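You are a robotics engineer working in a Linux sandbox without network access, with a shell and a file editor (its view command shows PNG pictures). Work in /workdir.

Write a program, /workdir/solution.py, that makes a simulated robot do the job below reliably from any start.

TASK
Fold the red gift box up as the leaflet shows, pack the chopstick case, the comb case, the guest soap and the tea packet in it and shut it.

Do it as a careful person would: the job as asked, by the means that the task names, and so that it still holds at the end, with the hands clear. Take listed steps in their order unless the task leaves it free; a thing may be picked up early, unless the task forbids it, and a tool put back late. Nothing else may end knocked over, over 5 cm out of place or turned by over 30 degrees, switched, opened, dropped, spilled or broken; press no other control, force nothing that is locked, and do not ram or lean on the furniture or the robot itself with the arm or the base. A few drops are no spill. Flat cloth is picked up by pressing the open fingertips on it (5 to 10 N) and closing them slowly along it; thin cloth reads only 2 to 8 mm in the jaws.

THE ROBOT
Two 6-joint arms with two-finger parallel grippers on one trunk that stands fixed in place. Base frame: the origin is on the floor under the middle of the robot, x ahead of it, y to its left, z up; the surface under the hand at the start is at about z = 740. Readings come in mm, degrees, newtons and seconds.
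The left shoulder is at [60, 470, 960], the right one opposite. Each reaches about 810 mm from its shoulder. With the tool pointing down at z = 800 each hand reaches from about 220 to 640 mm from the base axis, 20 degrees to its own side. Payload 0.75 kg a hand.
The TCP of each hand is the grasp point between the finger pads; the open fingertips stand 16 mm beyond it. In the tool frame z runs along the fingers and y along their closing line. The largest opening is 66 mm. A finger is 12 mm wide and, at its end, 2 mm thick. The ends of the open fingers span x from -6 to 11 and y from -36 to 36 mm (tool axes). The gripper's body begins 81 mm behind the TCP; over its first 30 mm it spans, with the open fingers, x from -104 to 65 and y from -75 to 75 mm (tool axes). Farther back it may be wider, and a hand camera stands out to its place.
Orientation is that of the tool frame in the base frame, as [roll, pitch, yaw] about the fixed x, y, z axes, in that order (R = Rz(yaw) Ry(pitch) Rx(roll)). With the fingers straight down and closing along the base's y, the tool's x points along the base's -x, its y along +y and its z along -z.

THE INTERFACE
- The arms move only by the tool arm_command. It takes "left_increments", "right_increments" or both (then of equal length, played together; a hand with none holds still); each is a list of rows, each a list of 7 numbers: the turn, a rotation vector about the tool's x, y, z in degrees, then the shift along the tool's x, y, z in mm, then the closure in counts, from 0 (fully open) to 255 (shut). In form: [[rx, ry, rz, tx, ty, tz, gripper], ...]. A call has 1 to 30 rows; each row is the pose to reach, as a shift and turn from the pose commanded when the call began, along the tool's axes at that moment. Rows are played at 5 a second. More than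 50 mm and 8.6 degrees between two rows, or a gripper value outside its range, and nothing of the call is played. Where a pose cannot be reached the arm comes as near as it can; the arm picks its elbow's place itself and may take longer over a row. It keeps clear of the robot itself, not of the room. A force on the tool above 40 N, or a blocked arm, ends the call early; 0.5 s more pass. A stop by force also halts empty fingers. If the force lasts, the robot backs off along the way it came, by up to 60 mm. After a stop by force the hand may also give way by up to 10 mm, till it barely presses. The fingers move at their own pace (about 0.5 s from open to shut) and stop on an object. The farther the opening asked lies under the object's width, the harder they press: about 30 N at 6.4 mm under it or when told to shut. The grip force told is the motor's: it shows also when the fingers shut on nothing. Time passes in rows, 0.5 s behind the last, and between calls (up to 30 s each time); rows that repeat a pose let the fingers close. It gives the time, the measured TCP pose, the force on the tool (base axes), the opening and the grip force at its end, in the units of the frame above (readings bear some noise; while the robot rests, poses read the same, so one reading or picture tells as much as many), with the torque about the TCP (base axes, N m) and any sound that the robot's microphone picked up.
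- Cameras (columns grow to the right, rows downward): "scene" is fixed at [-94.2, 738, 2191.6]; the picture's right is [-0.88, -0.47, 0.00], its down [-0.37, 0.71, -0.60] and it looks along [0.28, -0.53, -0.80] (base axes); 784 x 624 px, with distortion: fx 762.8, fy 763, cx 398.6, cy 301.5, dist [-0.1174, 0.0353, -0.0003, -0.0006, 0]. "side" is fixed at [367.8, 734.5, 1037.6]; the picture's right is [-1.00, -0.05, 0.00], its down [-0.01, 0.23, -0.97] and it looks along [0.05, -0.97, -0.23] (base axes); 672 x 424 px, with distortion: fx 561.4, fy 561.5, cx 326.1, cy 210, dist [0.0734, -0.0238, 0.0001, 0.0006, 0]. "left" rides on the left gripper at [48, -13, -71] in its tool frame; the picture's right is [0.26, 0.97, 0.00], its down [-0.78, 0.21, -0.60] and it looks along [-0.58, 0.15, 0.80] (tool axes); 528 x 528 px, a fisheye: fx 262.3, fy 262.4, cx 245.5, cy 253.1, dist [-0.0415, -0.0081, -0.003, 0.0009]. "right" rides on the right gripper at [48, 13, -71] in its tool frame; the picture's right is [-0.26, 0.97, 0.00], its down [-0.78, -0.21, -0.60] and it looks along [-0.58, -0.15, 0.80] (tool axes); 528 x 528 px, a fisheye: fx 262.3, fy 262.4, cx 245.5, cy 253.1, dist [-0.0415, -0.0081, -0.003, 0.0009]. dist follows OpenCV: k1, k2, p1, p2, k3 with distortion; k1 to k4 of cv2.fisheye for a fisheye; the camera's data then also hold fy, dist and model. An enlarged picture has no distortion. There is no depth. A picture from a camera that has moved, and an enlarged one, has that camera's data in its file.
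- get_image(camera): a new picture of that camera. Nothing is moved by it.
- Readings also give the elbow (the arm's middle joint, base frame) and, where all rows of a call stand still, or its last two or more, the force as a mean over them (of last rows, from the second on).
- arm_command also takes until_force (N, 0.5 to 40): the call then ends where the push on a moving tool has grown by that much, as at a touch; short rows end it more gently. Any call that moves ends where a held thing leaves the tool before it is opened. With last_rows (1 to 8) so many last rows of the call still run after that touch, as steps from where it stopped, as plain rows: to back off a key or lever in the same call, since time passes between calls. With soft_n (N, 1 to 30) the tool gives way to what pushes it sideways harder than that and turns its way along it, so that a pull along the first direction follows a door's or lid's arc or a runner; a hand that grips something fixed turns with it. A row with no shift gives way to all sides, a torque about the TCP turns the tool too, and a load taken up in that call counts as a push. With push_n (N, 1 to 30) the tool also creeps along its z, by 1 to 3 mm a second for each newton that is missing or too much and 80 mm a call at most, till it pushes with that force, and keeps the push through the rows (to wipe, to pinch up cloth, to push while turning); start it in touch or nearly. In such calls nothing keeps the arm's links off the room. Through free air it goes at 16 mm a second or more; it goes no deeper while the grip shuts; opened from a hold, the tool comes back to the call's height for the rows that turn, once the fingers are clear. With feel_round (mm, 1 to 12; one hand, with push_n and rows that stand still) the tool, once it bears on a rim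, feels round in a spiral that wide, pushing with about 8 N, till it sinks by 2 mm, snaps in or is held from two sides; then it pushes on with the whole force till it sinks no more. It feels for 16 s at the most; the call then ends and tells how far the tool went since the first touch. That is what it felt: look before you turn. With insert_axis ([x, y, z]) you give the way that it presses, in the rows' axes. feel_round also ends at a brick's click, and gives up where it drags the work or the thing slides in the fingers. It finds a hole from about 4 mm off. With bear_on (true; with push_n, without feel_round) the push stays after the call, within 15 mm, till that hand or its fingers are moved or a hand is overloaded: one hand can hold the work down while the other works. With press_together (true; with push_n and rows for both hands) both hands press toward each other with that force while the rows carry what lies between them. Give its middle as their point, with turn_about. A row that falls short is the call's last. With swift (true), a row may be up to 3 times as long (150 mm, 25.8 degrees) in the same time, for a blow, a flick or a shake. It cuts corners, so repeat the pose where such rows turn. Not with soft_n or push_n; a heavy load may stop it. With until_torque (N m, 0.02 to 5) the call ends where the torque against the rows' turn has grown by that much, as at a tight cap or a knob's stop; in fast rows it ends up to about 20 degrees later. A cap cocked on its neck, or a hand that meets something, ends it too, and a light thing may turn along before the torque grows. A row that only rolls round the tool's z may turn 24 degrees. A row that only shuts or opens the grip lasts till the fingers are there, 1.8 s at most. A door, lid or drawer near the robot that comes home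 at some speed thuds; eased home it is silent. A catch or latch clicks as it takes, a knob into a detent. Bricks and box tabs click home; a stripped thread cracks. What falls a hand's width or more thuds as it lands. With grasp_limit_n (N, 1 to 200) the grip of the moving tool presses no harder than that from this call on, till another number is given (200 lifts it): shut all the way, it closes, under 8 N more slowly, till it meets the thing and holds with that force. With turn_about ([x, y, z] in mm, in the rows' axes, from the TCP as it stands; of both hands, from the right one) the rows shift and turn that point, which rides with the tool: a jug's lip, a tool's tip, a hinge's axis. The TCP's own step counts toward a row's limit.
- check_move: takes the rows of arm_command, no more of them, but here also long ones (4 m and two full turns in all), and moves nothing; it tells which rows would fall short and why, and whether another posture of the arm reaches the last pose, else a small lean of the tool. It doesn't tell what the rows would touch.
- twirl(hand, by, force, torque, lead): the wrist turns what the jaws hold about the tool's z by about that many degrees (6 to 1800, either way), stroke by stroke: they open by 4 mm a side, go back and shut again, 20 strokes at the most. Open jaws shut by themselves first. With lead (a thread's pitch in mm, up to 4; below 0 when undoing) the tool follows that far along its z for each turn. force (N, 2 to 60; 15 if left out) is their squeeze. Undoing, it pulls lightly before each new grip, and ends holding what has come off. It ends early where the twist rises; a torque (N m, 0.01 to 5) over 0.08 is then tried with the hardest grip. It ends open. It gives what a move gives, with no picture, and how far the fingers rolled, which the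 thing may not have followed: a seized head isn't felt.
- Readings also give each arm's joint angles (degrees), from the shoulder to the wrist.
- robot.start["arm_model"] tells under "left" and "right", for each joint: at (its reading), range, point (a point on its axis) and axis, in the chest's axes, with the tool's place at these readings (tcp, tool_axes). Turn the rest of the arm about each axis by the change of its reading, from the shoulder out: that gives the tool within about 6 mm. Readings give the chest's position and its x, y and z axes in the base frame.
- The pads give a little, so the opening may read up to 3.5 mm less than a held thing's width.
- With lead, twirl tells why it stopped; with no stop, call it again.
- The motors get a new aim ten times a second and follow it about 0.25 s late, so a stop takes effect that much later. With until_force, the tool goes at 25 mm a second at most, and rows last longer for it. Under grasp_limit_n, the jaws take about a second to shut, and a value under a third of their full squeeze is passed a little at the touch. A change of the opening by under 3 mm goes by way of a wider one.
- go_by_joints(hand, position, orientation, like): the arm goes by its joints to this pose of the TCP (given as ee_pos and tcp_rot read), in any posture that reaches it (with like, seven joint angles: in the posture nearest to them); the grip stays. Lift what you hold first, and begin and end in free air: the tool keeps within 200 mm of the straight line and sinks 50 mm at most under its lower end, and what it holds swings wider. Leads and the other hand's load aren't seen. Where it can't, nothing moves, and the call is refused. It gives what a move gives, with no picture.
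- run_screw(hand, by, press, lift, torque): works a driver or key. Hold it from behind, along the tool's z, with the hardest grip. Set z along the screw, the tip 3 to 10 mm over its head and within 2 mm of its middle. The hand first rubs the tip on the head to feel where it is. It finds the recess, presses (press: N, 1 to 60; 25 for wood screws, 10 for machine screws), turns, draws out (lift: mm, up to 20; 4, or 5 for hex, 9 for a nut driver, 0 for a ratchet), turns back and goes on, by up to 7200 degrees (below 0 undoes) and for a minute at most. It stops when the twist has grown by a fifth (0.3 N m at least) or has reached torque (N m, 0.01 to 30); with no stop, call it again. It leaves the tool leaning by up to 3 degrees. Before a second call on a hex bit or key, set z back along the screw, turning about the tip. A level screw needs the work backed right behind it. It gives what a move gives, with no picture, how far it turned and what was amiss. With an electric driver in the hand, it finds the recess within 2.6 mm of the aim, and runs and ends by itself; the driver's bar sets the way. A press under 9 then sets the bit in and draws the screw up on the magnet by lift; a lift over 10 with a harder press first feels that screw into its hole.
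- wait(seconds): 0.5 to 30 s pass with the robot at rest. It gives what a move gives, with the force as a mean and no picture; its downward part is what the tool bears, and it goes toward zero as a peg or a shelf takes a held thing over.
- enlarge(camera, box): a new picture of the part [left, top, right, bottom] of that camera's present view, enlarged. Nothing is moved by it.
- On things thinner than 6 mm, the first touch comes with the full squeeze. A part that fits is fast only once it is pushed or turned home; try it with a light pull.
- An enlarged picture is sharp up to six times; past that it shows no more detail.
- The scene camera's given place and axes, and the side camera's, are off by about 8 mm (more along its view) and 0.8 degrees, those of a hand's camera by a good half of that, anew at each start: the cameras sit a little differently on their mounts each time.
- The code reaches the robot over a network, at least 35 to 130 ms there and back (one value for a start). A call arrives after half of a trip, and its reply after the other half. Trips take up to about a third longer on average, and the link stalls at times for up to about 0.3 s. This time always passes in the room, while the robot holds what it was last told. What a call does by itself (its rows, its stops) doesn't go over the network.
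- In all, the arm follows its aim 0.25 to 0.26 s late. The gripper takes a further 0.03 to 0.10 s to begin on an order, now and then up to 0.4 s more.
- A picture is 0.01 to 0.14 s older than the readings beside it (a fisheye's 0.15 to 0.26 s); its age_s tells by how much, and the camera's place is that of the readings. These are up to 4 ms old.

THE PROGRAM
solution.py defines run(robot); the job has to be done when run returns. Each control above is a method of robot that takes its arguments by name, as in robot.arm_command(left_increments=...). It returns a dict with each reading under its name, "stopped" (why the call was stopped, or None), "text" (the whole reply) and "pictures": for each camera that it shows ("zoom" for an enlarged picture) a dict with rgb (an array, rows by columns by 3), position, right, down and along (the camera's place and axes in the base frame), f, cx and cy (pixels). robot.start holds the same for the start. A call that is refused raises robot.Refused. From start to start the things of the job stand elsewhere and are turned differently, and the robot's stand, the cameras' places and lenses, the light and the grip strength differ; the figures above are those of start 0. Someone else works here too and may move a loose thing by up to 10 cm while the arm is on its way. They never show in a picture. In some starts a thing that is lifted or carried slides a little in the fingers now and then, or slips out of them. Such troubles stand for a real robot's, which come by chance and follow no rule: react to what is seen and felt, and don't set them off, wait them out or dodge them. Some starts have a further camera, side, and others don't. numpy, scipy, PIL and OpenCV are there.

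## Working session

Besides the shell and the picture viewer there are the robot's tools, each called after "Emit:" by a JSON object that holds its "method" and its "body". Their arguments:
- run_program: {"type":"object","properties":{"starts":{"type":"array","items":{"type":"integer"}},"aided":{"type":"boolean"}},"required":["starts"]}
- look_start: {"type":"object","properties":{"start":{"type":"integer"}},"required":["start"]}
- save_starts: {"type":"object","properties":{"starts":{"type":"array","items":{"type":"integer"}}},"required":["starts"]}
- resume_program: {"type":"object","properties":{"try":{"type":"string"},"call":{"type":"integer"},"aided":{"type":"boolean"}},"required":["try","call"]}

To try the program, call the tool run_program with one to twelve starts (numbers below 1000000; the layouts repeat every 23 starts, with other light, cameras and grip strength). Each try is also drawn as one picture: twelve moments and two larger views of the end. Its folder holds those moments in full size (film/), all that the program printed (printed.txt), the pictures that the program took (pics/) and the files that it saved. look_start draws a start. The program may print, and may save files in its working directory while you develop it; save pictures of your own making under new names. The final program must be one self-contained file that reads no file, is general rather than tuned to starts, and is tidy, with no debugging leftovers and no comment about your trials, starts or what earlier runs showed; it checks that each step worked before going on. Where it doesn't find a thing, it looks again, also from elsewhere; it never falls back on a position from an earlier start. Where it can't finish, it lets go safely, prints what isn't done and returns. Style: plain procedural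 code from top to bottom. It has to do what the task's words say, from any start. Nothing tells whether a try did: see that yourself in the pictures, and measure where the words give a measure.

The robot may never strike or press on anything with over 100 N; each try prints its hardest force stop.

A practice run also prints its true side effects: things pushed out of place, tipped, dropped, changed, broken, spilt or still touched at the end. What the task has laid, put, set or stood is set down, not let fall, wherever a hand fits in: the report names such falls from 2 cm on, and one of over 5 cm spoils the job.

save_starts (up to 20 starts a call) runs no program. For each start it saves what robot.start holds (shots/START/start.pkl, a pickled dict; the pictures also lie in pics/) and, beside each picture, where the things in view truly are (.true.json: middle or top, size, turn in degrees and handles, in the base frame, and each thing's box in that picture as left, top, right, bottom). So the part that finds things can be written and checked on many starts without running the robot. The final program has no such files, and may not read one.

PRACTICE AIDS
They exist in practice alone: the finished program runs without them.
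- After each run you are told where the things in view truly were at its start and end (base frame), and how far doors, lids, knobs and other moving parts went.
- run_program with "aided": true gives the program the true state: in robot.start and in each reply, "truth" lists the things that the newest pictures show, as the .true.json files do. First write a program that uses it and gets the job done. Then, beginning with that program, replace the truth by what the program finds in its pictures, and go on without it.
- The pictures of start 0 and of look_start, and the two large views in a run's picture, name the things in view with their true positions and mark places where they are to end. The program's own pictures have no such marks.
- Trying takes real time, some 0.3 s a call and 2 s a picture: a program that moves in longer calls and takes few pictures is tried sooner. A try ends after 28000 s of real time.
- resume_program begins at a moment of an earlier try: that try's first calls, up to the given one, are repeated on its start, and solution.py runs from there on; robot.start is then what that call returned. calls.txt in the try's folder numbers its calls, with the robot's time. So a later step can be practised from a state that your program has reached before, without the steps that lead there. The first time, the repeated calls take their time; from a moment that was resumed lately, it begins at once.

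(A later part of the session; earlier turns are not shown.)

```bash
cd /workdir && wc -l src/*.py && cat src/h_fold.py
```

```text
  111 src/a_kin.py
  250 src/b_arm.py
  114 src/c_model.py
  237 src/d_cam.py
  146 src/e_calib.py
  104 src/f_things.py
   96 src/g_air.py
   60 src/g_hold.py
  267 src/h_fold.py
  182 src/i_pack.py
  149 src/j_lid.py
  230 src/m_main.py
 1946 total


# ---------------------------------------------------------------- folding the tray

def flap_pose(hand, x, z, tilt, gap, spin=0, u=-8):
    """The hand leaned outward, its outer fingertip x inside the side's crease and z over the table."""
    s = SIDE[hand]
    return at(u, s * (100.5 - x), z) + gap / 2 * way(0, -s * cosd(tilt), sind(tilt)), lean(90 * s, tilt, spin)


def trace(hand, steps, speed, spin=0, u=-8, force=None):
    """Lead the outer fingertip through the steps (x, z, tilt, gap), with a force (inward, downward)."""
    for x, z, tilt, gap in steps:
        move(hand, [flap_pose(hand, x, z, tilt, gap, spin, u)], speed, counts(gap),
             None if force is None else way(0, -SIDE[hand] * force[0], -force[1]), gradual=True)
        repf('%d %d' % (x, z), hand)  #dev


def round_knee(angle, radius, tilt, gap):
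    """The step that has the fingertip on the inner wall while that swings about the slightly raised outer wall's end."""
    return -56.5 - radius * cosd(angle) - sind(angle), 9 + radius * sind(angle) - 1.5 * cosd(angle), tilt, gap


def shape_flap(hand, outer, top, inner):
    BOX.update({hand + ' outer': outer, hand + ' top': top, hand + ' inner': inner})


def lift_flap(hand):
    """Stroke the side flap's edge off the table, hook under it and bend the inner wall up, so that it stays raised."""
    travel(hand, *flap_pose(hand, -140, 50, 3, 66), OPEN)
    for tilt, reach, force in ((3, -115.3, (8, 4)), (28, -113.3, (4, 2))):
        level = 1.3 * (tilt > 3)
        move(hand, [flap_pose(hand, -127, 8 + level, tilt, 66, 0, -2)])
        trace(hand, [(-125, level - 2, tilt, 66)], 30, u=-2)
        trace(hand, [(reach, level - 1.5, tilt, 66)], 15, force=force)
        if tilt == 3:
            trace(hand, [(reach, 6, tilt, 66)], 15, force=(8, 0))
            trace(hand, [(-126, 6, tilt, 66)], 30, force=(0, 0))
    for step, force in (((-113, 8, 24, 66), 3), ((-112, 18, 16, 66), 3), ((-109, 30, 9, 66), 2), ((-103, 42, 6, 66), 1),
                        ((-95, 52, 6, 66), 0), ((-84, 61, 6, 60), 0), ((-70, 64, 6, 50), 0)):
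        shape_flap(hand, 8, step[1], 0)  #dev
        trace(hand, [step], 30, force=(force, 0))
    trace(hand, [round_knee(75, 47, 8, 40), round_knee(95, 44, 8, 36)], 30)
    shape_flap(hand, 2, 32, 10)
    trace(hand, [round_knee(60, 44, 8, 50), (-120, 34, 8, 66), (-125, 70, 8, 66)], 60)


def hook_flap(hand, spin):
    """Get a fingertip behind the raised inner wall and push that up."""
    travel(hand, *flap_pose(hand, -126, 70, 10, 66, spin), OPEN)
    trace(hand, [(-124, 10, 10, 66), (-112, 13, 10, 66), (-102, 26, 10, 66)], 60, spin)
    shape_flap(hand, 2, 75, 10)
    trace(hand, [round_knee(50, 44, 10, 56), round_knee(70, 44, 10, 44)], 45, spin)


def crease_walls():
    """Pin the front and then the back wall and tip the blank by its right inner wall, so that each keeps a slope."""
    hook_flap('right', 0)
    trace('right', [round_knee(90, 40, 2, 24), (-63.5, 21, 0, 10)], 40, u=0)
    p0, R0 = at(0, -160, 21), lean(-90, 0, 0)
    for name, end, before, most, pin in (('front', -1, 20, 50, (-102, 25, lean(84, 30, -90))),
                                         ('back', 1, 29, 74, (104, 70, lean(92, 33, 5)))):
        mark('crease ' + name)  #dev
        R1, crease = rot(way(0, -end), before) @ R0, at(56 * end, 0, CARD / 2)

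        def tip_through(first, last):
            turns = [rot(way(0, end), angle) for angle in np.linspace(first, last, 6)[1:]]
            move('right', [(crease + Q @ (p0 - crease), Q @ R1) for Q in turns], 50)
            rep('tip %d' % last, 'right', name, 'right outer', 'right top', 'right inner')  #dev

        set_grip('right', counts(10))
        move('right', [(p0, R1)], 60)
        set_grip('right', SHUT)
        let_go('left')
        press({'left': pin}, 14)
        free = 0.535 * (most - 8.5)
        tip_through(0, most)
        rest(2)
        tip_through(most, free)
        let_go('left', height=30)
        move('left', [(aim('left')[0] + way(0, 130, 90), None)])
        tip_through(free, 0)
        BOX[name] = free
        if end < 0:
            press({'left': (0, 60, lean(92, 30, -30))}, 14)
    press({'left': (0, 158, lean(88, 40, -90))}, 22, OPEN)
    set_grip('right', counts(30))
    move('right', [(p0 + way(-15, -25, 30), None), (p0 + way(-30, -30, 75), None)], 60)
    shape_flap('right', 2, 32, 10)


def raise_back_wall():
    """Take the lid's side between the open jaws and swing it far over, so that the back wall stays upright."""
    def fork(angle, off=-12, skew=25, dip=2, r=112):
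        return on_wall(1, angle, r, -84, off), rot(way(0, -1), angle) @ lean(skew - 90, 90 - dip, skew + 180)

    p, R = fork(BOX['back'], -13, np.interp(BOX['back'], (35, 62), (15, 25)), 7)
    travel('right', p + way(0, -70, 40), R, OPEN)
    move('right', [(p + way(0, -70, 0), R)])
    move('right', [(p, R)], 60)
    set_grip('right', 160)
    steps = ((45, -12, 20), (62,), (80,), (98,), (115, -12, 28, 0), (135, -12, 30, -5, 118), (151, -12, 32, -12, 122))
    move('right', [fork(*step) for step in steps if step[0] > BOX['back']], 60)
    rep('over', 'right', 'back', 'lid')  #dev
    rest(30)
    move('right', [fork(130, skew=30, dip=-3), fork(105, dip=0), fork(82, 0)], 60)
    BOX['back'] = 84
    withdraw('right', 85, grip=80)


def raise_front_wall():
    """Hook one finger under the front wall's edge and fold it far over, so that it stays upright."""
    def hook(angle, depth, gap):
        R = lean(180, 16, 90)
        p = on_wall(-1, angle, 56.6, -30, 0.75) + depth * R[:, 2] if angle < 70 \
            else on_wall(-1, angle, 56.6 - depth, -30, 0.75)
        return p + gap / 2 * way(cosd(16), 0, sind(16)), R

    p, R = hook(BOX['front'], 18, 66)
    travel('right', p + way(-5, 0) - 60 * R[:, 2], R, OPEN)
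    move('right', [(p + way(-5, 0), R)], 50)
    move('right', [(p, R)], 20)
    move('right', [hook(angle, depth, 66) for angle, depth in ((30, 16), (45, 13), (70, 10), (90, 10))
                   if angle > BOX['front']], 40)
    set_grip('right', 60)
    move('right', [hook(angle, 10, 50) for angle in (110, 130, 150)], 40)
    rep('over', 'right', 'front')  #dev
    rest(30)
    move('right', [hook(angle, 10, 50) for angle in (125, 100, 72)], 60)
    BOX['front'] = 85
    move('right', [(aim('right')[0] + 60 * Z, None)])


def hold_inside():
    """Press on the floor with the right hand, whose flank then keeps the front wall from tipping in."""
    R = lean(-90, 0, 180)
    travel('right', at(-25, -70, 90), R, 60)
    move('right', [(at(-25, -70, 30), R)])
    press({'right': (-34, -70, R)}, 20, 60)


def free_front_wall():
    """Press on the floor farther in, so that the front wall can stand quite upright."""
    let_go('right', height=12)
    press({'right': (-22, -70, lean(-90, 0, 180))}, 20, 60)


def fold_ear(hand, wall):
    """Push the ear far round with the shut fingertips, so that it keeps a right angle."""
    s, end, name = SIDE[hand], 1 if wall == 'back' else -1, '%s %s ear' % (hand, wall)
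    mark(name)  #dev
    angles = (0, 15, 40, 80, 110, 135, 150)
    # for each angle: the fingertips' height on the ear, and the hand's azimuth, tilt and spin
    if name == 'right back ear':
        postures = ((36, 76, 50, 0), (36, 80, 50, 0), (36, 85, 48, 0), (36, 90, 42, 0), (36, 94, 41, 0), (36, 98, 41, 0),
                    (36, 100, 42, 0))
    elif wall == 'back':
        postures = ((25, 76, 52, 0), (24, 80, 52, 0), (22, 85, 51, 0), (16, 90, 48, 0), (14, 96, 48, 0), (14, 99, 48, 0),
                    (14, 100, 48, 0))
    else:
        postures = ((20, 165, 24, 0), (20, 160, 22, -5), (18, 145, 19, -40), (16, 120, 18, -100), (14, 90, 21, -150),
                    (14, 75, 24, -170), (14, 65, 24, -175))

    def pose(angle, off):
        height, azimuth, tilt, spin = (np.interp(angle, angles, column) for column in zip(*postures))
        return on_panel(name, end * (56 + height), s * 138.5, -off, angle), lean(s * azimuth, tilt, s * spin)

    p, R = pose(BOX[name], 14)
    travel(hand, p + way(0, 25 * s, 55), R, SHUT)
    move(hand, [(p, R)], 80)
    path = [pose(angle, 6) for angle in angles[:-1] if angle > BOX[name] + 10] + [pose(150, 5)]
    blend(name, 150)  #dev
    move(hand, path, 50)
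    blend()  #dev
    rep('over', hand, name, wall)  #dev
    rest(10)
    BOX[name] = 88
    move(hand, [pose(angle, 9) for angle in (135, 110, 80)], 80)
    move(hand, [(aim(hand)[0] + way(0, 15 * s) - 70 * aim(hand)[1][:, 2], None)])
    rep('out', hand, name, wall)  #dev


def right_the_wall(wall):
    """Push a wall, which has given way while its ear was folded, upright again with the left fingertips."""
    start = min(BOX[wall] - 6, 68)
    if wall == 'back':
        R = lean(90, 50, 0)
        travel('left', on_wall(1, start, 120, 175, 17), R, SHUT)
        move('left', [(on_wall(1, start, 120, 124, 17), R)])
        move('left', [(on_wall(1, angle, 120, 124, 17), R) for angle in (80, 91, 78)], 50)
        move('left', [(on_wall(1, 78, 120, 175, 14), R)])
    else:
        R = lean(160, 22, -30)
        travel('left', on_wall(-1, start, 45, 82, 10) + 60 * Z, R, SHUT)
        move('left', [(on_wall(-1, start, 45, 82, 10), R)])
        move('left', [(on_wall(-1, angle, 45, 82, off), R) for angle, off in ((80, 6), (90, 5), (72, 8))], 50)
        move('left', [(aim('left')[0] + 70 * Z, R)])
    BOX[wall] = 84


def bend_knee(hand):
    """Bend both creases of the wall's top well, and lift the outer wall so that a finger fits under it."""
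    def clamp(outer, inner, r=38):
        return flap_pose(hand, -58 * cosd(outer) - r * cosd(inner), 58 * sind(outer) + r * sind(inner) + 2,
                         90 - inner, 0, 180)

    hook_flap(hand, 180)
    trace(hand, [round_knee(90, 42, 12, 40), round_knee(112, 42, 16, 40), (-31, 34, 25, 32), (-27, 26, 28, 24)], 45, 180)
    rest(3)
    trace(hand, [(-34, 38, 22, 32), round_knee(92, 34, 4, 20)], 50, 180)
    move(hand, [clamp(3, 88)], 30, SHUT, gradual=True)
    repf('shut', hand)  #dev
    move(hand, [clamp(15, 92), clamp(30, 98), clamp(52, 100), clamp(22, 98)], 40)
    set_grip(hand, OPEN)
    shape_flap(hand, 18, 67, 10)
    dump('knee', hand)  #dev


def behind_outer(angle):
    """The step that has the fingertip behind the outer wall at that angle."""
    radius, tilt = np.interp(angle, (50, 78), (53, 48)), np.interp(angle, (50, 78), (27, 33))
    return -radius * cosd(angle) - sind(angle), radius * sind(angle) - cosd(angle), tilt, 66


def straddle(hand):
    """Bring the open jaws down over a side wall that stands half up."""
    x, z, _, gap = behind_outer(BOX[hand + ' outer'] - 8)
    p, R = flap_pose(hand, x, z - 4, 16, gap, 180)
    travel(hand, p - 70 * R[:, 2], R, OPEN)
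    move(hand, [(p, R)], 40)


def roll_side(hand):
    """Stand the outer wall up with one finger and roll the inner wall down with the other, till its tabs click."""
    mark('under')  #dev
    start, askew = BOX[hand + ' outer'], 180 + 7 * SIDE[hand]
    if start < 28:
        trace(hand, [(-70, 12, 20, 66), (-55, 13, 22, 66)], 50, 180)
    for angle in (35, 50, 65, 78, 89):
        if angle > min(start, 88):
            shape_flap(hand, angle, 72, 10); mark('outer')  #dev
            trace(hand, [behind_outer(angle)], 40, askew)
    shape_flap(hand, 90, 90, 90)
    mark('roll')  #dev
    STATE['clicks'] = 0
    trace(hand, [(-2, 46, 32, 52)], 20, askew)
    trace(hand, [(-1, 37, 25, 50), (-1, 27, 15, 42), (-1, 17, 5, 30), (-1, 10, 0, 24)], 20, 180)
    for gap in (5, 3.5, 5.5, 0):
        for z, force in ((19, 0), (10, 12)):
            move(hand, [flap_pose(hand, -2, z, 0, 6, 180)], 8, counts(gap), -force * Z, True)
            repf('%s %s clicks %d' % (gap, z, STATE['clicks']), hand)  #dev
        dry_clicks()  #dev
        if STATE['clicks'] >= 2:
            set_grip(hand, SHUT)
            BOX.update({'%s %s ear' % (hand, wall): 90 for wall in ('front', 'back')})
            return True
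        move(hand, [flap_pose(hand, -1, 10, 0, 16, 180)], 20, counts(16), np.zeros(3))
    return False


def carry_box(hand, place):
    """Draw the box over the table by the side wall that the hand holds."""
    p, R = aim(hand)
    spot, Q = in_box(p), rot(Z, place[2] - BOX['yaw'])
    BOX.update(zip(BOX, place))
    move(hand, [(at(*spot), Q @ R)], 60)
    push(hand, -16 * Z)
```

```bash
cd /workdir && cat src/m_main.py && diff /tmp/src_061/h_fold.py src/h_fold.py
```

```text
# ---------------------------------------------------------------- the job

# where the box stands for the walls and the left side, for the right side, and for packing and the lid
FIRST_PLACE, SECOND_PLACE, LAST_PLACE = vec(372, -92, 0), vec(420, 40, 0), vec(345, -25, 0)
WALLS = ('front', 'back')


def take_bearings():
    PARK['left'] = left_parks()[0]
    for hand in SIDE:
        jump(hand, PARK[hand], tool(0, 0, 0))
    pictures = calibrate_all()
    calibrated(pictures)  #dev
    for name in ITEMS:
        place = find_item(name, [pictures[k] for k in (0, 9, 10, 11, 20, 21, 22)])
        if place is not None:
            LYING[name] = place
    survey(pictures)
    for name in ITEMS:
        if name not in LYING:
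            seek(name)


def clear_the_way(margin=12):
    """Lay aside what lies on the blank or where the box and the hands will move, as far as a free hand can."""
    swept = [card_points({**BOX, **dict(zip(BOX, place))})[:, :2] for place in slide_path(FIRST_PLACE)]
    busy = np.vstack([*swept, patch(350, 480, 110, 170), patch(345, 395, -355, -305), patch(450, 460, -390, -320),
                      patch(250, 260, -285, -265)])
    roomy = np.vstack([busy, patch(250, 350, 60, 120), patch(480, 620, 60, 170)])
    for name in reversed(ITEMS):
        if name in LYING and nearest_hand(LYING[name]) in free_hands():
            for points in (roomy, busy)[margin < 12:]:
                if distance_to(name, LYING[name], points).min() > margin or shift(name, points):
                    break


def attempt(what, action, *hands):
    """Run an action and give its result; if the robot stops it, get the hands clear."""
    try:
        return action()
    except Stopped as stop:
        print('stopped while trying to %s: %s' % (what, stop))
        for hand in hands:
            get_clear(hand)
        return None


def achieve(what, hand, action, loose, done, tries=3):
    """Do something to the box and look; repeat that till the look shows it done."""
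    for _ in range(tries):
        clear_the_way(2)
        attempt(what, action, hand)
        look(hand, *loose)
        if done():
            return
        print('NOT DONE', what)  #dev
    raise Failed('could not ' + what)


def place_blank():
    for slack in (1, 1, 1, 1.4, 2):
        look('right')
        if np.all(np.abs(box_place() - FIRST_PLACE) < slack * vec(4, 7, 2.5)):
            return
        clear_the_way(2)
        attempt('slide the blank', lambda: slide_box(FIRST_PLACE), *SIDE)
    raise Failed('the blank does not slide into place')


def raise_right_flap():
    press({'left': (0, 10, tool(90, 35, 10))}, 18)
    look('right')
    achieve('raise the right flap', 'right', lambda: lift_flap('right'), ['right top'], lambda: BOX['right top'] > 18, 4)


def crease():
    achieve('crease the front and back wall', 'right', crease_walls, (*WALLS, 'right top'),
            lambda: BOX['front'] > 13 and BOX['back'] > 20)


def raise_back():
    achieve('raise the back wall', 'right', raise_back_wall, WALLS, lambda: BOX['back'] > 72)


def raise_front():
    achieve('raise the front wall', 'right', raise_front_wall, WALLS, lambda: BOX['front'] > 72)


def fold_an_ear(hand, wall):
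    name = '%s %s ear' % (hand, wall)
    achieve('fold the ' + name, hand, lambda: fold_ear(hand, wall), (*WALLS, name), lambda: BOX[name] > 70)


def fold_left_ears():
    hold_inside()
    let_go('left', height=70)
    look('left', *WALLS)
    for wall in ('back', 'front'):
        fold_an_ear('left', wall)
        if wall == 'front':
            free_front_wall()
        achieve('stand the %s wall upright' % wall, 'left', lambda: right_the_wall(wall), WALLS, lambda: BOX[wall] > 79)


def raise_left_flap():
    achieve('raise the left flap', 'left', lambda: lift_flap('left'), ['left top'], lambda: BOX['left top'] > 18, 4)


def lock_side(hand):
    """Roll a side wall in over the ears till it clicks; the hand is left holding it."""
    def roll():
        if BOX[hand + ' outer'] < 10:
            bend_knee(hand)
        else:
            straddle(hand)
        return roll_side(hand)

    for _ in range(3):
        clear_the_way(2)
        if attempt('lock the %s side' % hand, roll, hand):
            return
        print('NOT DONE lock', hand)  #dev
        set_grip(hand, OPEN)
        withdraw(hand, 60, 60)
        shape_flap(hand, min(BOX[hand + ' outer'], 50), 70, 20)
        look(hand, *[hand + part for part in (' outer', ' top', ' inner')])
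    raise Failed('the %s side wall does not click home' % hand)


def lock_left_side():
    lock_side('left')


def fold_right_ears():
    let_go('right', height=70)
    look('right', 'back')
    carry_box('left', SECOND_PLACE)
    look('right', 'back')
    for wall in ('back', 'front'):
        fold_an_ear('right', wall)


def lock_right_side():
    lock_side('right')


def bring_near():
    leave_wall('left')
    look('left', 'back')
    carry_box('right', LAST_PLACE)
    leave_wall('right')
    look('right', 'back')


def pack_things():
    for name in ITEMS:
        transfer(name, lambda: packing_plan(name, (14, 8)))
        if not in_tray(name):
            shift(name, np.vstack([patch(250, 620, -170, 120), patch(440, 620, 120, 170)]))
            transfer(name, lambda: packing_plan(name, (14, 8, 2)))
        if not in_tray(name):
            raise Failed('there is no way to pack the ' + name)
        del LYING[name]
        for hand in SIDE:
            if np.linalg.norm(aim(hand)[0] - vantage_pose(hand)[0]) > 30:
                look(hand, 'back')


def fold_tuck():
    hold_wall('right')
    look('left', 'back')
    achieve('bend the tuck flap', 'left', lambda: bend_tuck('left'), ('back', 'tuck'), lambda: BOX['tuck'] > 38)


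def fold_a_wing(hand):
    name = hand + ' wing'
    achieve('fold the ' + name, hand, lambda: fold_wing(hand), ('back', name), lambda: BOX[name] > 76)


def fold_left_wing():
    fold_a_wing('left')


def fold_right_wing():
    hold_wall('left')
    leave_wall('right')
    look('right', 'back')
    fold_a_wing('right')


def close_box():
    leave_wall('left')
    look('left', 'back')
    achieve('shut the lid', 'left', shut_lid, ('back', 'lid'), lambda: lid_slope() < 7)


JOB = (take_bearings, clear_the_way, place_blank, raise_right_flap, crease, raise_back, raise_front, fold_left_ears,
       raise_left_flap, lock_left_side, fold_right_ears, lock_right_side, bring_near, pack_things, fold_tuck,
       fold_left_wing, fold_right_wing, close_box)


def give_up():
    """Set down what is carried, let go of the box and draw both hands back."""
    for hand in SIDE:
        try:
            if STATE['carrying'] and holds(hand, STATE['carrying']):
                p, R = aim(hand)
                play({hand: plan(hand, [(vec(p[0], p[1], TABLE + 5), R)], 25)}, until_force=15)
        except (Failed, STATE['robot'].Refused) as trouble:
            print('the %s hand went no lower: %s' % (hand, trouble))
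        try:
            get_clear(hand)
            park(hand)
        except (Failed, STATE['robot'].Refused) as trouble:
            print('the %s hand is not back in its place: %s' % (hand, trouble))


def run(robot):
    begin(robot)
    for number, step in enumerate(JOB):
        try:
            step()
        except (Failed, robot.Refused) as trouble:
            print('Gave up: %s.' % trouble)
            print('Not done: %s.' % ', '.join(left.__name__.replace('_', ' ') for left in JOB[number:]))
            give_up()
            return
    print('The box is folded, packed and shut.')
141a142,147
> def free_front_wall():
>     """Press on the floor farther in, so that the front wall can stand quite upright."""
>     let_go('right', height=12)
>     press({'right': (-22, -70, lean(-90, 0, 180))}, 20, 60)
> 
> 
178c184
<     """Push a wall, which its ear has drawn inward, upright again with the left fingertips."""
---
>     """Push a wall, which has given way while its ear was folded, upright again with the left fingertips."""
212a219,232
> def behind_outer(angle):
>     """The step that has the fingertip behind the outer wall at that angle."""
>     radius, tilt = np.interp(angle, (50, 78), (53, 48)), np.interp(angle, (50, 78), (27, 33))
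>     return -radius * cosd(angle) - sind(angle), radius * sind(angle) - cosd(angle), tilt, 66
> 
> 
> def straddle(hand):
>     """Bring the open jaws down over a side wall that stands half up."""
>     x, z, _, gap = behind_outer(BOX[hand + ' outer'] - 8)
>     p, R = flap_pose(hand, x, z - 4, 16, gap, 180)
>     travel(hand, p - 70 * R[:, 2], R, OPEN)
>     move(hand, [(p, R)], 40)
> 
> 
214c234
<     """Stand the outer wall up with one finger and roll the inner wall down with the other."""
---
>     """Stand the outer wall up with one finger and roll the inner wall down with the other, till its tabs click."""
216c236,238
<     trace(hand, [(-70, 12, 20, 66), (-55, 13, 22, 66)], 50, 180)
---
>     start, askew = BOX[hand + ' outer'], 180 + 7 * SIDE[hand]
>     if start < 28:
>         trace(hand, [(-70, 12, 20, 66), (-55, 13, 22, 66)], 50, 180)
218,219c240,242
<         shape_flap(hand, angle, 72, 10); mark('outer')  #dev
<         trace(hand, [(-53 * cosd(angle) - sind(angle), 53 * sind(angle) - cosd(angle), 27, 66)], 40, 180)
---
>         if angle > min(start, 88):
>             shape_flap(hand, angle, 72, 10); mark('outer')  #dev
>             trace(hand, [behind_outer(angle)], 40, askew)
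223c246,247
<     trace(hand, [(-2, 50, 27, 50), (-1, 38, 24, 50), (-1, 27, 15, 42), (-1, 17, 5, 30), (-1, 10, 0, 24)], 20, 180)
---
>     trace(hand, [(-2, 46, 32, 52)], 20, askew)
>     trace(hand, [(-1, 37, 25, 50), (-1, 27, 15, 42), (-1, 17, 5, 30), (-1, 10, 0, 24)], 20, 180)
232c256
<             return
---
>             return True
234c258
<     raise Failed('the %s side wall did not click home' % hand)
---
>     return False
```

```bash
cd /workdir && cat src/b_arm.py src/c_model.py
```

```text
# ---------------------------------------------------------------- moving the arms

STATE = {}
ARM = {}
OPEN, SHUT = 0, 255
GIVE = vec(0.15, 0.16, 0.13, 0.6, 0.35, 1.0)


def counts(gap):
    """The gripper's closure for an opening in mm."""
    return int(round(255 * (1 - gap / 66)))


def begin(robot):
    STATE.update(robot=robot, reply=robot.start, clicks=0, carrying=None)
    STATE['scene error'] = np.zeros(6)
    for hand in SIDE:
        ARM[hand] = dict(offset=np.zeros(6), shift=np.zeros(3), mount=np.zeros(6), grip=OPEN,
                         band=vec(0.15, 0.82, 0.45, 0.27, 0.28, 0.3), sag=vec(0, 0.16, 0.11, 0.3, 0.3, 0),
                         heading=np.zeros(6), push=np.zeros(3), rests=[], adrift=False)
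        ARM[hand]['aim'] = ARM[hand]['sent'] = read_joints(hand)


def read_joints(hand):
    reply, s = STATE['reply'], -SIDE[hand]
    coarse = np.array(reply[hand + '_joint angles'], float)[[0, 1, 3, 4, 5, 6]] * vec(s, 1, 1, s, 1, s)
    R = Rotation.from_euler('xyz', reply[hand + '_tcp_rot'], degrees=True).as_matrix()
    fine = solve_joints(hand, np.array(reply[hand + '_ee_pos'], float), R, coarse)
    return coarse if fine is None else np.clip(fine, coarse - 0.06, coarse + 0.06)


def tip_at(hand, q):
    """True place and axes of the fingertips for the joint readings q."""
    p, R = chain(hand, q + ARM[hand]['offset'])[:2]
    return p + R @ TIP + ARM[hand]['shift'], R


def tip(hand):
    return tip_at(hand, read_joints(hand))


def aim(hand):
    return tip_at(hand, ARM[hand]['aim'])


def joints_for(hand, p, R, near=None):
    """Joint readings at which the fingertips truly have that pose; None if there are none."""
    arm = ARM[hand]
    near = vec(0, 0, 90, 0, 60, 0) if near is None else near + arm['offset']
    q = solve_joints(hand, p - R @ TIP - arm['shift'], R, near)
    if q is None:
        return None
    q = q - arm['offset']
    return q if np.all((q > LIMITS[:, 0] + 2) & (q < LIMITS[:, 1] - 1.5)) else None


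def ease(hand, p, R):
    """How far the joints stay from where the arm works badly, in degrees; below zero the pose is no good."""
    q = joints_for(hand, p, R)
    return -99 if q is None else min(q[2] - 35, q[4] - 22, 122 - q[4], 64 - q[1], 165 - abs(q[5]))


def jump(hand, p, R):
    """Go by the joints, which also makes the commanded pose known."""
    q = solve_joints(hand, p, R, vec(0, 0, 90, 0, 60, 0))
    angles = Rotation.from_matrix(R).as_euler('xyz', degrees=True)
    STATE['reply'] = STATE['robot'].go_by_joints(hand=hand, position=p.tolist(), orientation=angles.tolist(),
                                                 like=STATE['reply'][hand + '_joint angles'])
    ARM[hand].update(sent=q, aim=read_joints(hand), heading=np.zeros(6), adrift=False)


def regain(hand):
    """In free air, make the commanded pose known again if a stop has changed it."""
    if ARM[hand]['adrift']:
        jump(hand, *chain(hand, ARM[hand]['sent'])[:2])


def plan(hand, poses, speed, count=None):
    """Joint rows along straight pieces through the poses (place, axes), at speed mm/s."""
    q = ARM[hand]['aim']
    p, R = tip_at(hand, q)
    knots, times = [(p, R)], [0.0]
    for p1, R1 in poses:
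        R1 = R if R1 is None else R1
        seconds = max(np.linalg.norm(p1 - p) / min(speed, 150),
                      np.linalg.norm(turn_vector(R1 @ R.T)) / min(30, 0.6 * speed))
        p, R = np.asarray(p1, float), R1
        knots.append((p, R))
        times.append(times[-1] + seconds + 1e-6)
    rows = []
    for t in np.linspace(0, times[-1], (count or int(np.ceil(times[-1] * 5))) + 1)[1:]:
        k = min(np.searchsorted(times, t) - 1, len(times) - 2)
        (p0, R0), (p1, R1) = knots[k], knots[k + 1]
        s = (t - times[k]) / (times[k + 1] - times[k])
        q = joints_for(hand, p0 + s * (p1 - p0), turn(s * turn_vector(R1 @ R0.T)) @ R0, q)
        if q is None:
            raise Failed('the %s hand cannot reach %s' % (hand, np.round(p1)))
        rows.append(q)
    return rows


def split_long_rows(commands):
    result = {hand: [] for hand in commands}
    last = {hand: np.r_[ARM[hand]['sent'], rows[0][6]] for hand, rows in commands.items()}
    for row in zip(*commands.values()):
        pieces = 1
        for hand, q in zip(commands, row):
            (p0, R0), (p1, R1) = chain(hand, last[hand][:6])[:2], chain(hand, q[:6])[:2]
            size = max(np.linalg.norm(p1 - p0) / 46, np.linalg.norm(turn_vector(R1 @ R0.T)) / 8)
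            pieces = max(pieces, int(np.ceil(size)))
        for hand, q in zip(commands, row):
            result[hand].extend(np.linspace(last[hand], q, pieces + 1)[1:])
            last[hand] = q
    return result


def closures(start, end, count):
    """Closures for count rows, in even steps that are large enough for the fingers to take directly."""
    steps = int(np.clip(abs(end - start) // 13, 1, count))
    return start + (end - start) * np.ceil(np.linspace(0, steps, count + 1)[1:] - 1e-6) / steps


def play(rows, grips=None, pushes=None, gradual=False, **options):
    """Play joint rows {hand: rows}, each joint led by its friction and held up against its sag."""
    count = max(len(r) for r in rows.values())
    commands = {}
    for hand, qs in rows.items():
        arm, commands[hand] = ARM[hand], []
        grip = (grips or {}).get(hand, arm['grip'])
        jaws, arm['grip'] = closures(arm['grip'] if gradual else grip, grip, count), grip
        forces = np.linspace(arm['push'], (pushes or {}).get(hand, arm['push']), count + 1)[1:]
        for q, arm['push'], jaw in zip(list(qs) + [qs[-1]] * (count - len(qs)), forces, jaws):
            p, R, points, axes = chain(hand, q)
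            load = np.cross(axes, p + R @ TIP - points) @ arm['push'] / 1000
            arm['heading'] = np.clip(arm['heading'] + (q - arm['aim']) / 0.04, -1, 1)
            arm['aim'] = q
            lead = arm['heading'] * arm['band'] - arm['sag'] * gravity_torque(hand, q) + GIVE * load
            commands[hand].append(np.r_[q + lead, jaw])
    send(commands, **options)


def send(commands, **options):
    """Send rows of joint angles and closures {hand: rows} as the robot's increments."""
    commands = split_long_rows(commands)
    for first in range(0, len(next(iter(commands.values()))), 30):
        increments = {}
        for hand, rows in commands.items():
            p0, R0 = chain(hand, ARM[hand]['sent'])[:2]
            increments[hand + '_increments'] = []
            for row in rows[first:first + 30]:
                p, R = chain(hand, row[:6])[:2]
                increments[hand + '_increments'].append(
                    [*turn_vector(R0.T @ R).tolist(), *(R0.T @ (p - p0)).tolist(), int(round(row[6]))])
                ARM[hand]['sent'] = row[:6]
        reply = STATE['reply'] = STATE['robot'].arm_command(**increments, **options)
        STATE['clicks'] += sum(line.count('click') for line in reply['text'].splitlines() if 'heard' in line)
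        if reply['stopped']:
            go_on(commands, first, reply['stopped'])
            return


def go_on(commands, first, reason):
    """A stop resets both hands' commands. Card slipping from the jaws is no reason not to play the remaining rows."""
    wanted = {hand: np.r_[ARM[hand]['sent'], ARM[hand]['grip']] for hand in SIDE}
    for hand in SIDE:
        q = read_joints(hand)
        ARM[hand].update(sent=q - ARM[hand]['sag'] * gravity_torque(hand, q), adrift=True)
    row = re.search(r'row (\d+)', reason)
    if 'left the tool' not in reason or not row or STATE['carrying']:
        for hand in commands:
            ARM[hand].update(aim=read_joints(hand), heading=np.zeros(6), push=np.zeros(3))
        raise Stopped(reason)
    rest_of = {hand: rows[min(first + int(row[1]), len(rows) - 1):] for hand, rows in commands.items()}
    count = len(next(iter(rest_of.values())))
    send({hand: rest_of.get(hand, [wanted[hand]] * count) for hand in SIDE})


def move(hand, poses, speed=120, grip=None, push=None, gradual=False):
    play({hand: plan(hand, poses, speed)}, None if grip is None else {hand: grip},
         None if push is None else {hand: push}, gradual)


def follow(hand, poses, speed):
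    """Lead the fingertips through the poses against a load, making up each time for the lag that shows."""
    for p, R in poses:
        lag = aim(hand)[0] - tip(hand)[0]
        move(hand, [(p + lag * min(1, 16 / (np.linalg.norm(lag) + 1e-9)), R)], speed)
        rep('follow', hand, *STATE.get('watch', ()))  #dev


def even_rows(hand, poses):
    """Joint rows from here through the poses with all joints turning evenly; None if one is out of reach."""
    rows = [ARM[hand]['aim']]
    for p, R in poses:
        q = joints_for(hand, p, R)
        if q is None:
            return None
        count = max(np.abs(q - rows[-1]).max() / 7.5, np.linalg.norm(p - tip_at(hand, rows[-1])[0]) / 30)
        rows.extend([*np.linspace(rows[-1], q, int(count) + 2)[1:], q])
    return rows


def swing(hand, p, R, grip):
    """Go to a pose high over the table, turning the wrist as far as that takes."""
    rows = even_rows(hand, [(p, R)])
    if rows is None:
        raise Failed('the %s hand cannot reach %s' % (hand, np.round(p)))
    play({hand: rows[1:]}, {hand: grip})


def move_both(paths, speed=120, grips=None):
    play({hand: plan(hand, poses, speed) for hand, poses in paths.items()}, grips)


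def move_together(paths, speed):
    """Both hands set out and arrive at the same time."""
    count = max(len(plan(hand, poses, speed)) for hand, poses in paths.items())
    play({hand: plan(hand, poses, speed, count) for hand, poses in paths.items()})


def set_grip(hand, grip, **options):
    play({hand: [ARM[hand]['aim']] * 2}, {hand: grip}, **options)


def push(hand, force):
    """Lean on what the hand touches with this force, without going anywhere."""
    play({hand: [ARM[hand]['aim']] * 3}, None, {hand: force})


def withdraw(hand, distance, speed=120, grip=None):
    """Draw the hand back along its fingers."""
    p, R = aim(hand)
    move(hand, [(p - distance * R[:, 2], R)], speed, grip, np.zeros(3))


def note_rest(hand):
    """Learn the joints' friction and sag from where the arm has come to rest in free air."""
    arm, q = ARM[hand], read_joints(hand)
    arm['rests'].append((arm['sent'] - q, arm['heading'].copy(), gravity_torque(hand, q)))
    lag, heading, torque = (np.array(v) for v in zip(*arm['rests']))
    for j in (0, 1, 2, 4):
        A = np.vstack([np.stack([heading[:, j], -torque[:, j]], 1), [[0.7, 0], [0, 2.0]]])
        b = np.r_[lag[:, j], 0.7 * arm['band'][j], 2.0 * arm['sag'][j]]
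        arm['band'][j], arm['sag'][j] = np.linalg.lstsq(A, b, rcond=None)[0]


def rest(seconds=0.5):
    STATE['reply'] = STATE['robot'].wait(seconds=seconds)


# ---------------------------------------------------------------- the box's shape
# Box axes: u from the front wall toward the lid, v to the left, w up; mm on the flat blank.

CARD = 1.5


def mirrored(half):
    return half + [(u, -v) for u, v in half[::-1]]


def make_panels():
    """name: (parent, a point on the crease, the crease's axis, outline)"""
    ear = [(58, 98.5), (58, 145.8), (62.3, 150), (95.1, 150), (109.1, 125), (111.1, 98.5)]
    wing = [(114.9, 92.7), (116.4, 100.7), (119.7, 108), (126.2, 116.5), (134.7, 124.5), (146.7, 132),
            (161.2, 141.1), (200.3, 141.1), (217.8, 92.7)]
    inner = [(-50.6, 217.8), (-40.5, 217.8), (-39.5, 219.8), (-19.5, 219.8), (-18.5, 217.8)]
    panels = {
        'base': (None, (0, 0), X, mirrored([(-56, 100.5), (56, 100.5)])),
        'front': ('base', (-56, 0), Y,
                  mirrored([(-102, 0.01), (-103.5, 5.5), (-107, 9.5), (-112.6, 11), (-112.6, 98.5), (-56, 98.5)])),
        'back': ('base', (56, 0), -Y, mirrored([(56, 98.5), (113, 98.5)])),
        'lid': ('back', (113, 0), -Y, mirrored([(113, 92.7), (222, 92.7)])),
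        'tuck': ('lid', (222, 0), -Y,
                 mirrored([(222, 88.1), (251.5, 88.1), (260, 86.4), (267, 81.7), (271.8, 74.5), (273.5, 66.1)]))}
    for side, s in SIDE.items():
        for name, parent, crease, outline in (
                ('front ear', 'front', 98.5, [(-u, v) for u, v in ear]),
                ('back ear', 'back', 98.5, ear),
                ('wing', 'lid', 92.7, wing),
                ('outer', 'base', 100.5, [(-56.5, 100.5), (-56.5, 157.7), (56.5, 157.7), (56.5, 100.5)]),
                ('top', side + ' outer', 157.7, [(-53.6, 157.7), (-53.4, 162.5), (53.4, 162.5), (53.6, 157.7)]),
                ('inner', side + ' top', 162.5, [(-53.4, 162.5), *inner, *[(-u, v) for u, v in inner[::-1]], (53.4, 162.5)])):
            panels[side + ' ' + name] = (parent, (0, crease * s), X * s, [(u, v * s) for u, v in outline])
    return panels


def sample_rims(step=4.0):
    """Points along all the panels' outlines: panel number, point, outward direction, and the corner before it."""
    rows = []
    for number, panel in enumerate(PANELS.values()):
        a = np.array(panel[3], float)
        b = np.roll(a, -1, 0)
        sense = np.sign((a[:, 0] * b[:, 1] - a[:, 1] * b[:, 0]).sum())
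        for p, q in zip(a, b):
            n, d = max(1, round(np.linalg.norm(q - p) / step)), unit(q - p)
            rows += [(number, [*(p + (q - p) * (k + 0.5) / n), 0], [sense * d[1], -sense * d[0], 0],
                      [*(p + (q - p) * k / n), 0]) for k in range(n)]
    return [np.array(column) for column in zip(*rows)]


def hangs_on(name, crease):
    return name is not None and (name == crease or hangs_on(PANELS[name][0], crease))


PANELS = make_panels()
CREASES = list(PANELS)[1:]
RIM_PANEL, RIM_POINT, RIM_OUT, RIM_CORNER = sample_rims()
RIM_TURNS = np.array([[hangs_on(name, crease) for crease in CREASES] for name in PANELS])[RIM_PANEL]
BOX = dict.fromkeys(['x', 'y', 'yaw', *CREASES], 0.0)


def frames(box):
    """For each panel the turn and shift that carry its flat coordinates into the room."""
    result = {'base': (rot(Z, box['yaw']), vec(box['x'], box['y'], TABLE + CARD / 2))}
    for name, (parent, point, axis, _) in PANELS.items():
        if parent:
            (R, t), Q, p = result[parent], rot(axis, box[name]), vec(*point, 0)
            result[name] = (R @ Q, t + R @ (p - Q @ p))
    return result


def rim_frames(box):
    R, t = (np.array(column) for column in zip(*frames(box).values()))
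    return R[RIM_PANEL], t[RIM_PANEL]


def card_points(box):
    """Points spread over all the panels."""
    R, t = rim_frames(box)
    middles = np.array([(*np.mean(panel[3], 0), 0) for panel in PANELS.values()])[RIM_PANEL]
    return np.vstack([(np.einsum('nij,nj->ni', R, middles + scale * (RIM_POINT - middles)) + t)[::step]
                      for scale, step in ((1, 2), (0.75, 5), (0.5, 7), (0.25, 11))])


def box_place():
    return vec(BOX['x'], BOX['y'], BOX['yaw'])


def at(u, v, w):
    """The room's point at box coordinates u, v and height w over the table."""
    return vec(BOX['x'], BOX['y'], TABLE) + rot(Z, BOX['yaw']) @ vec(u, v, w)


def in_box(p):
    return rot(Z, -BOX['yaw']) @ (p - vec(BOX['x'], BOX['y'], TABLE))


def lean(azimuth, tilt, spin):
    """tool(), with the directions counted from the box's u."""
    return tool(azimuth + BOX['yaw'], tilt, spin + BOX['yaw'])


def on_panel(name, u, v, w, angle=None):
    """The room's point at a panel's flat coordinates, with its crease at that angle."""
    R, t = frames(BOX if angle is None else dict(BOX, **{name: angle}))[name]
    return R @ vec(u, v, w) + t


def on_wall(end, angle, r, v, off):
    """The point r up the back (end 1) or front wall (end -1) at that angle, off its outer face."""
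    c, s = np.cos(np.radians(angle)), np.sin(np.radians(angle))
    return at(end * (56 + r * c + off * s), v, CARD / 2 + r * s - off * c)
```

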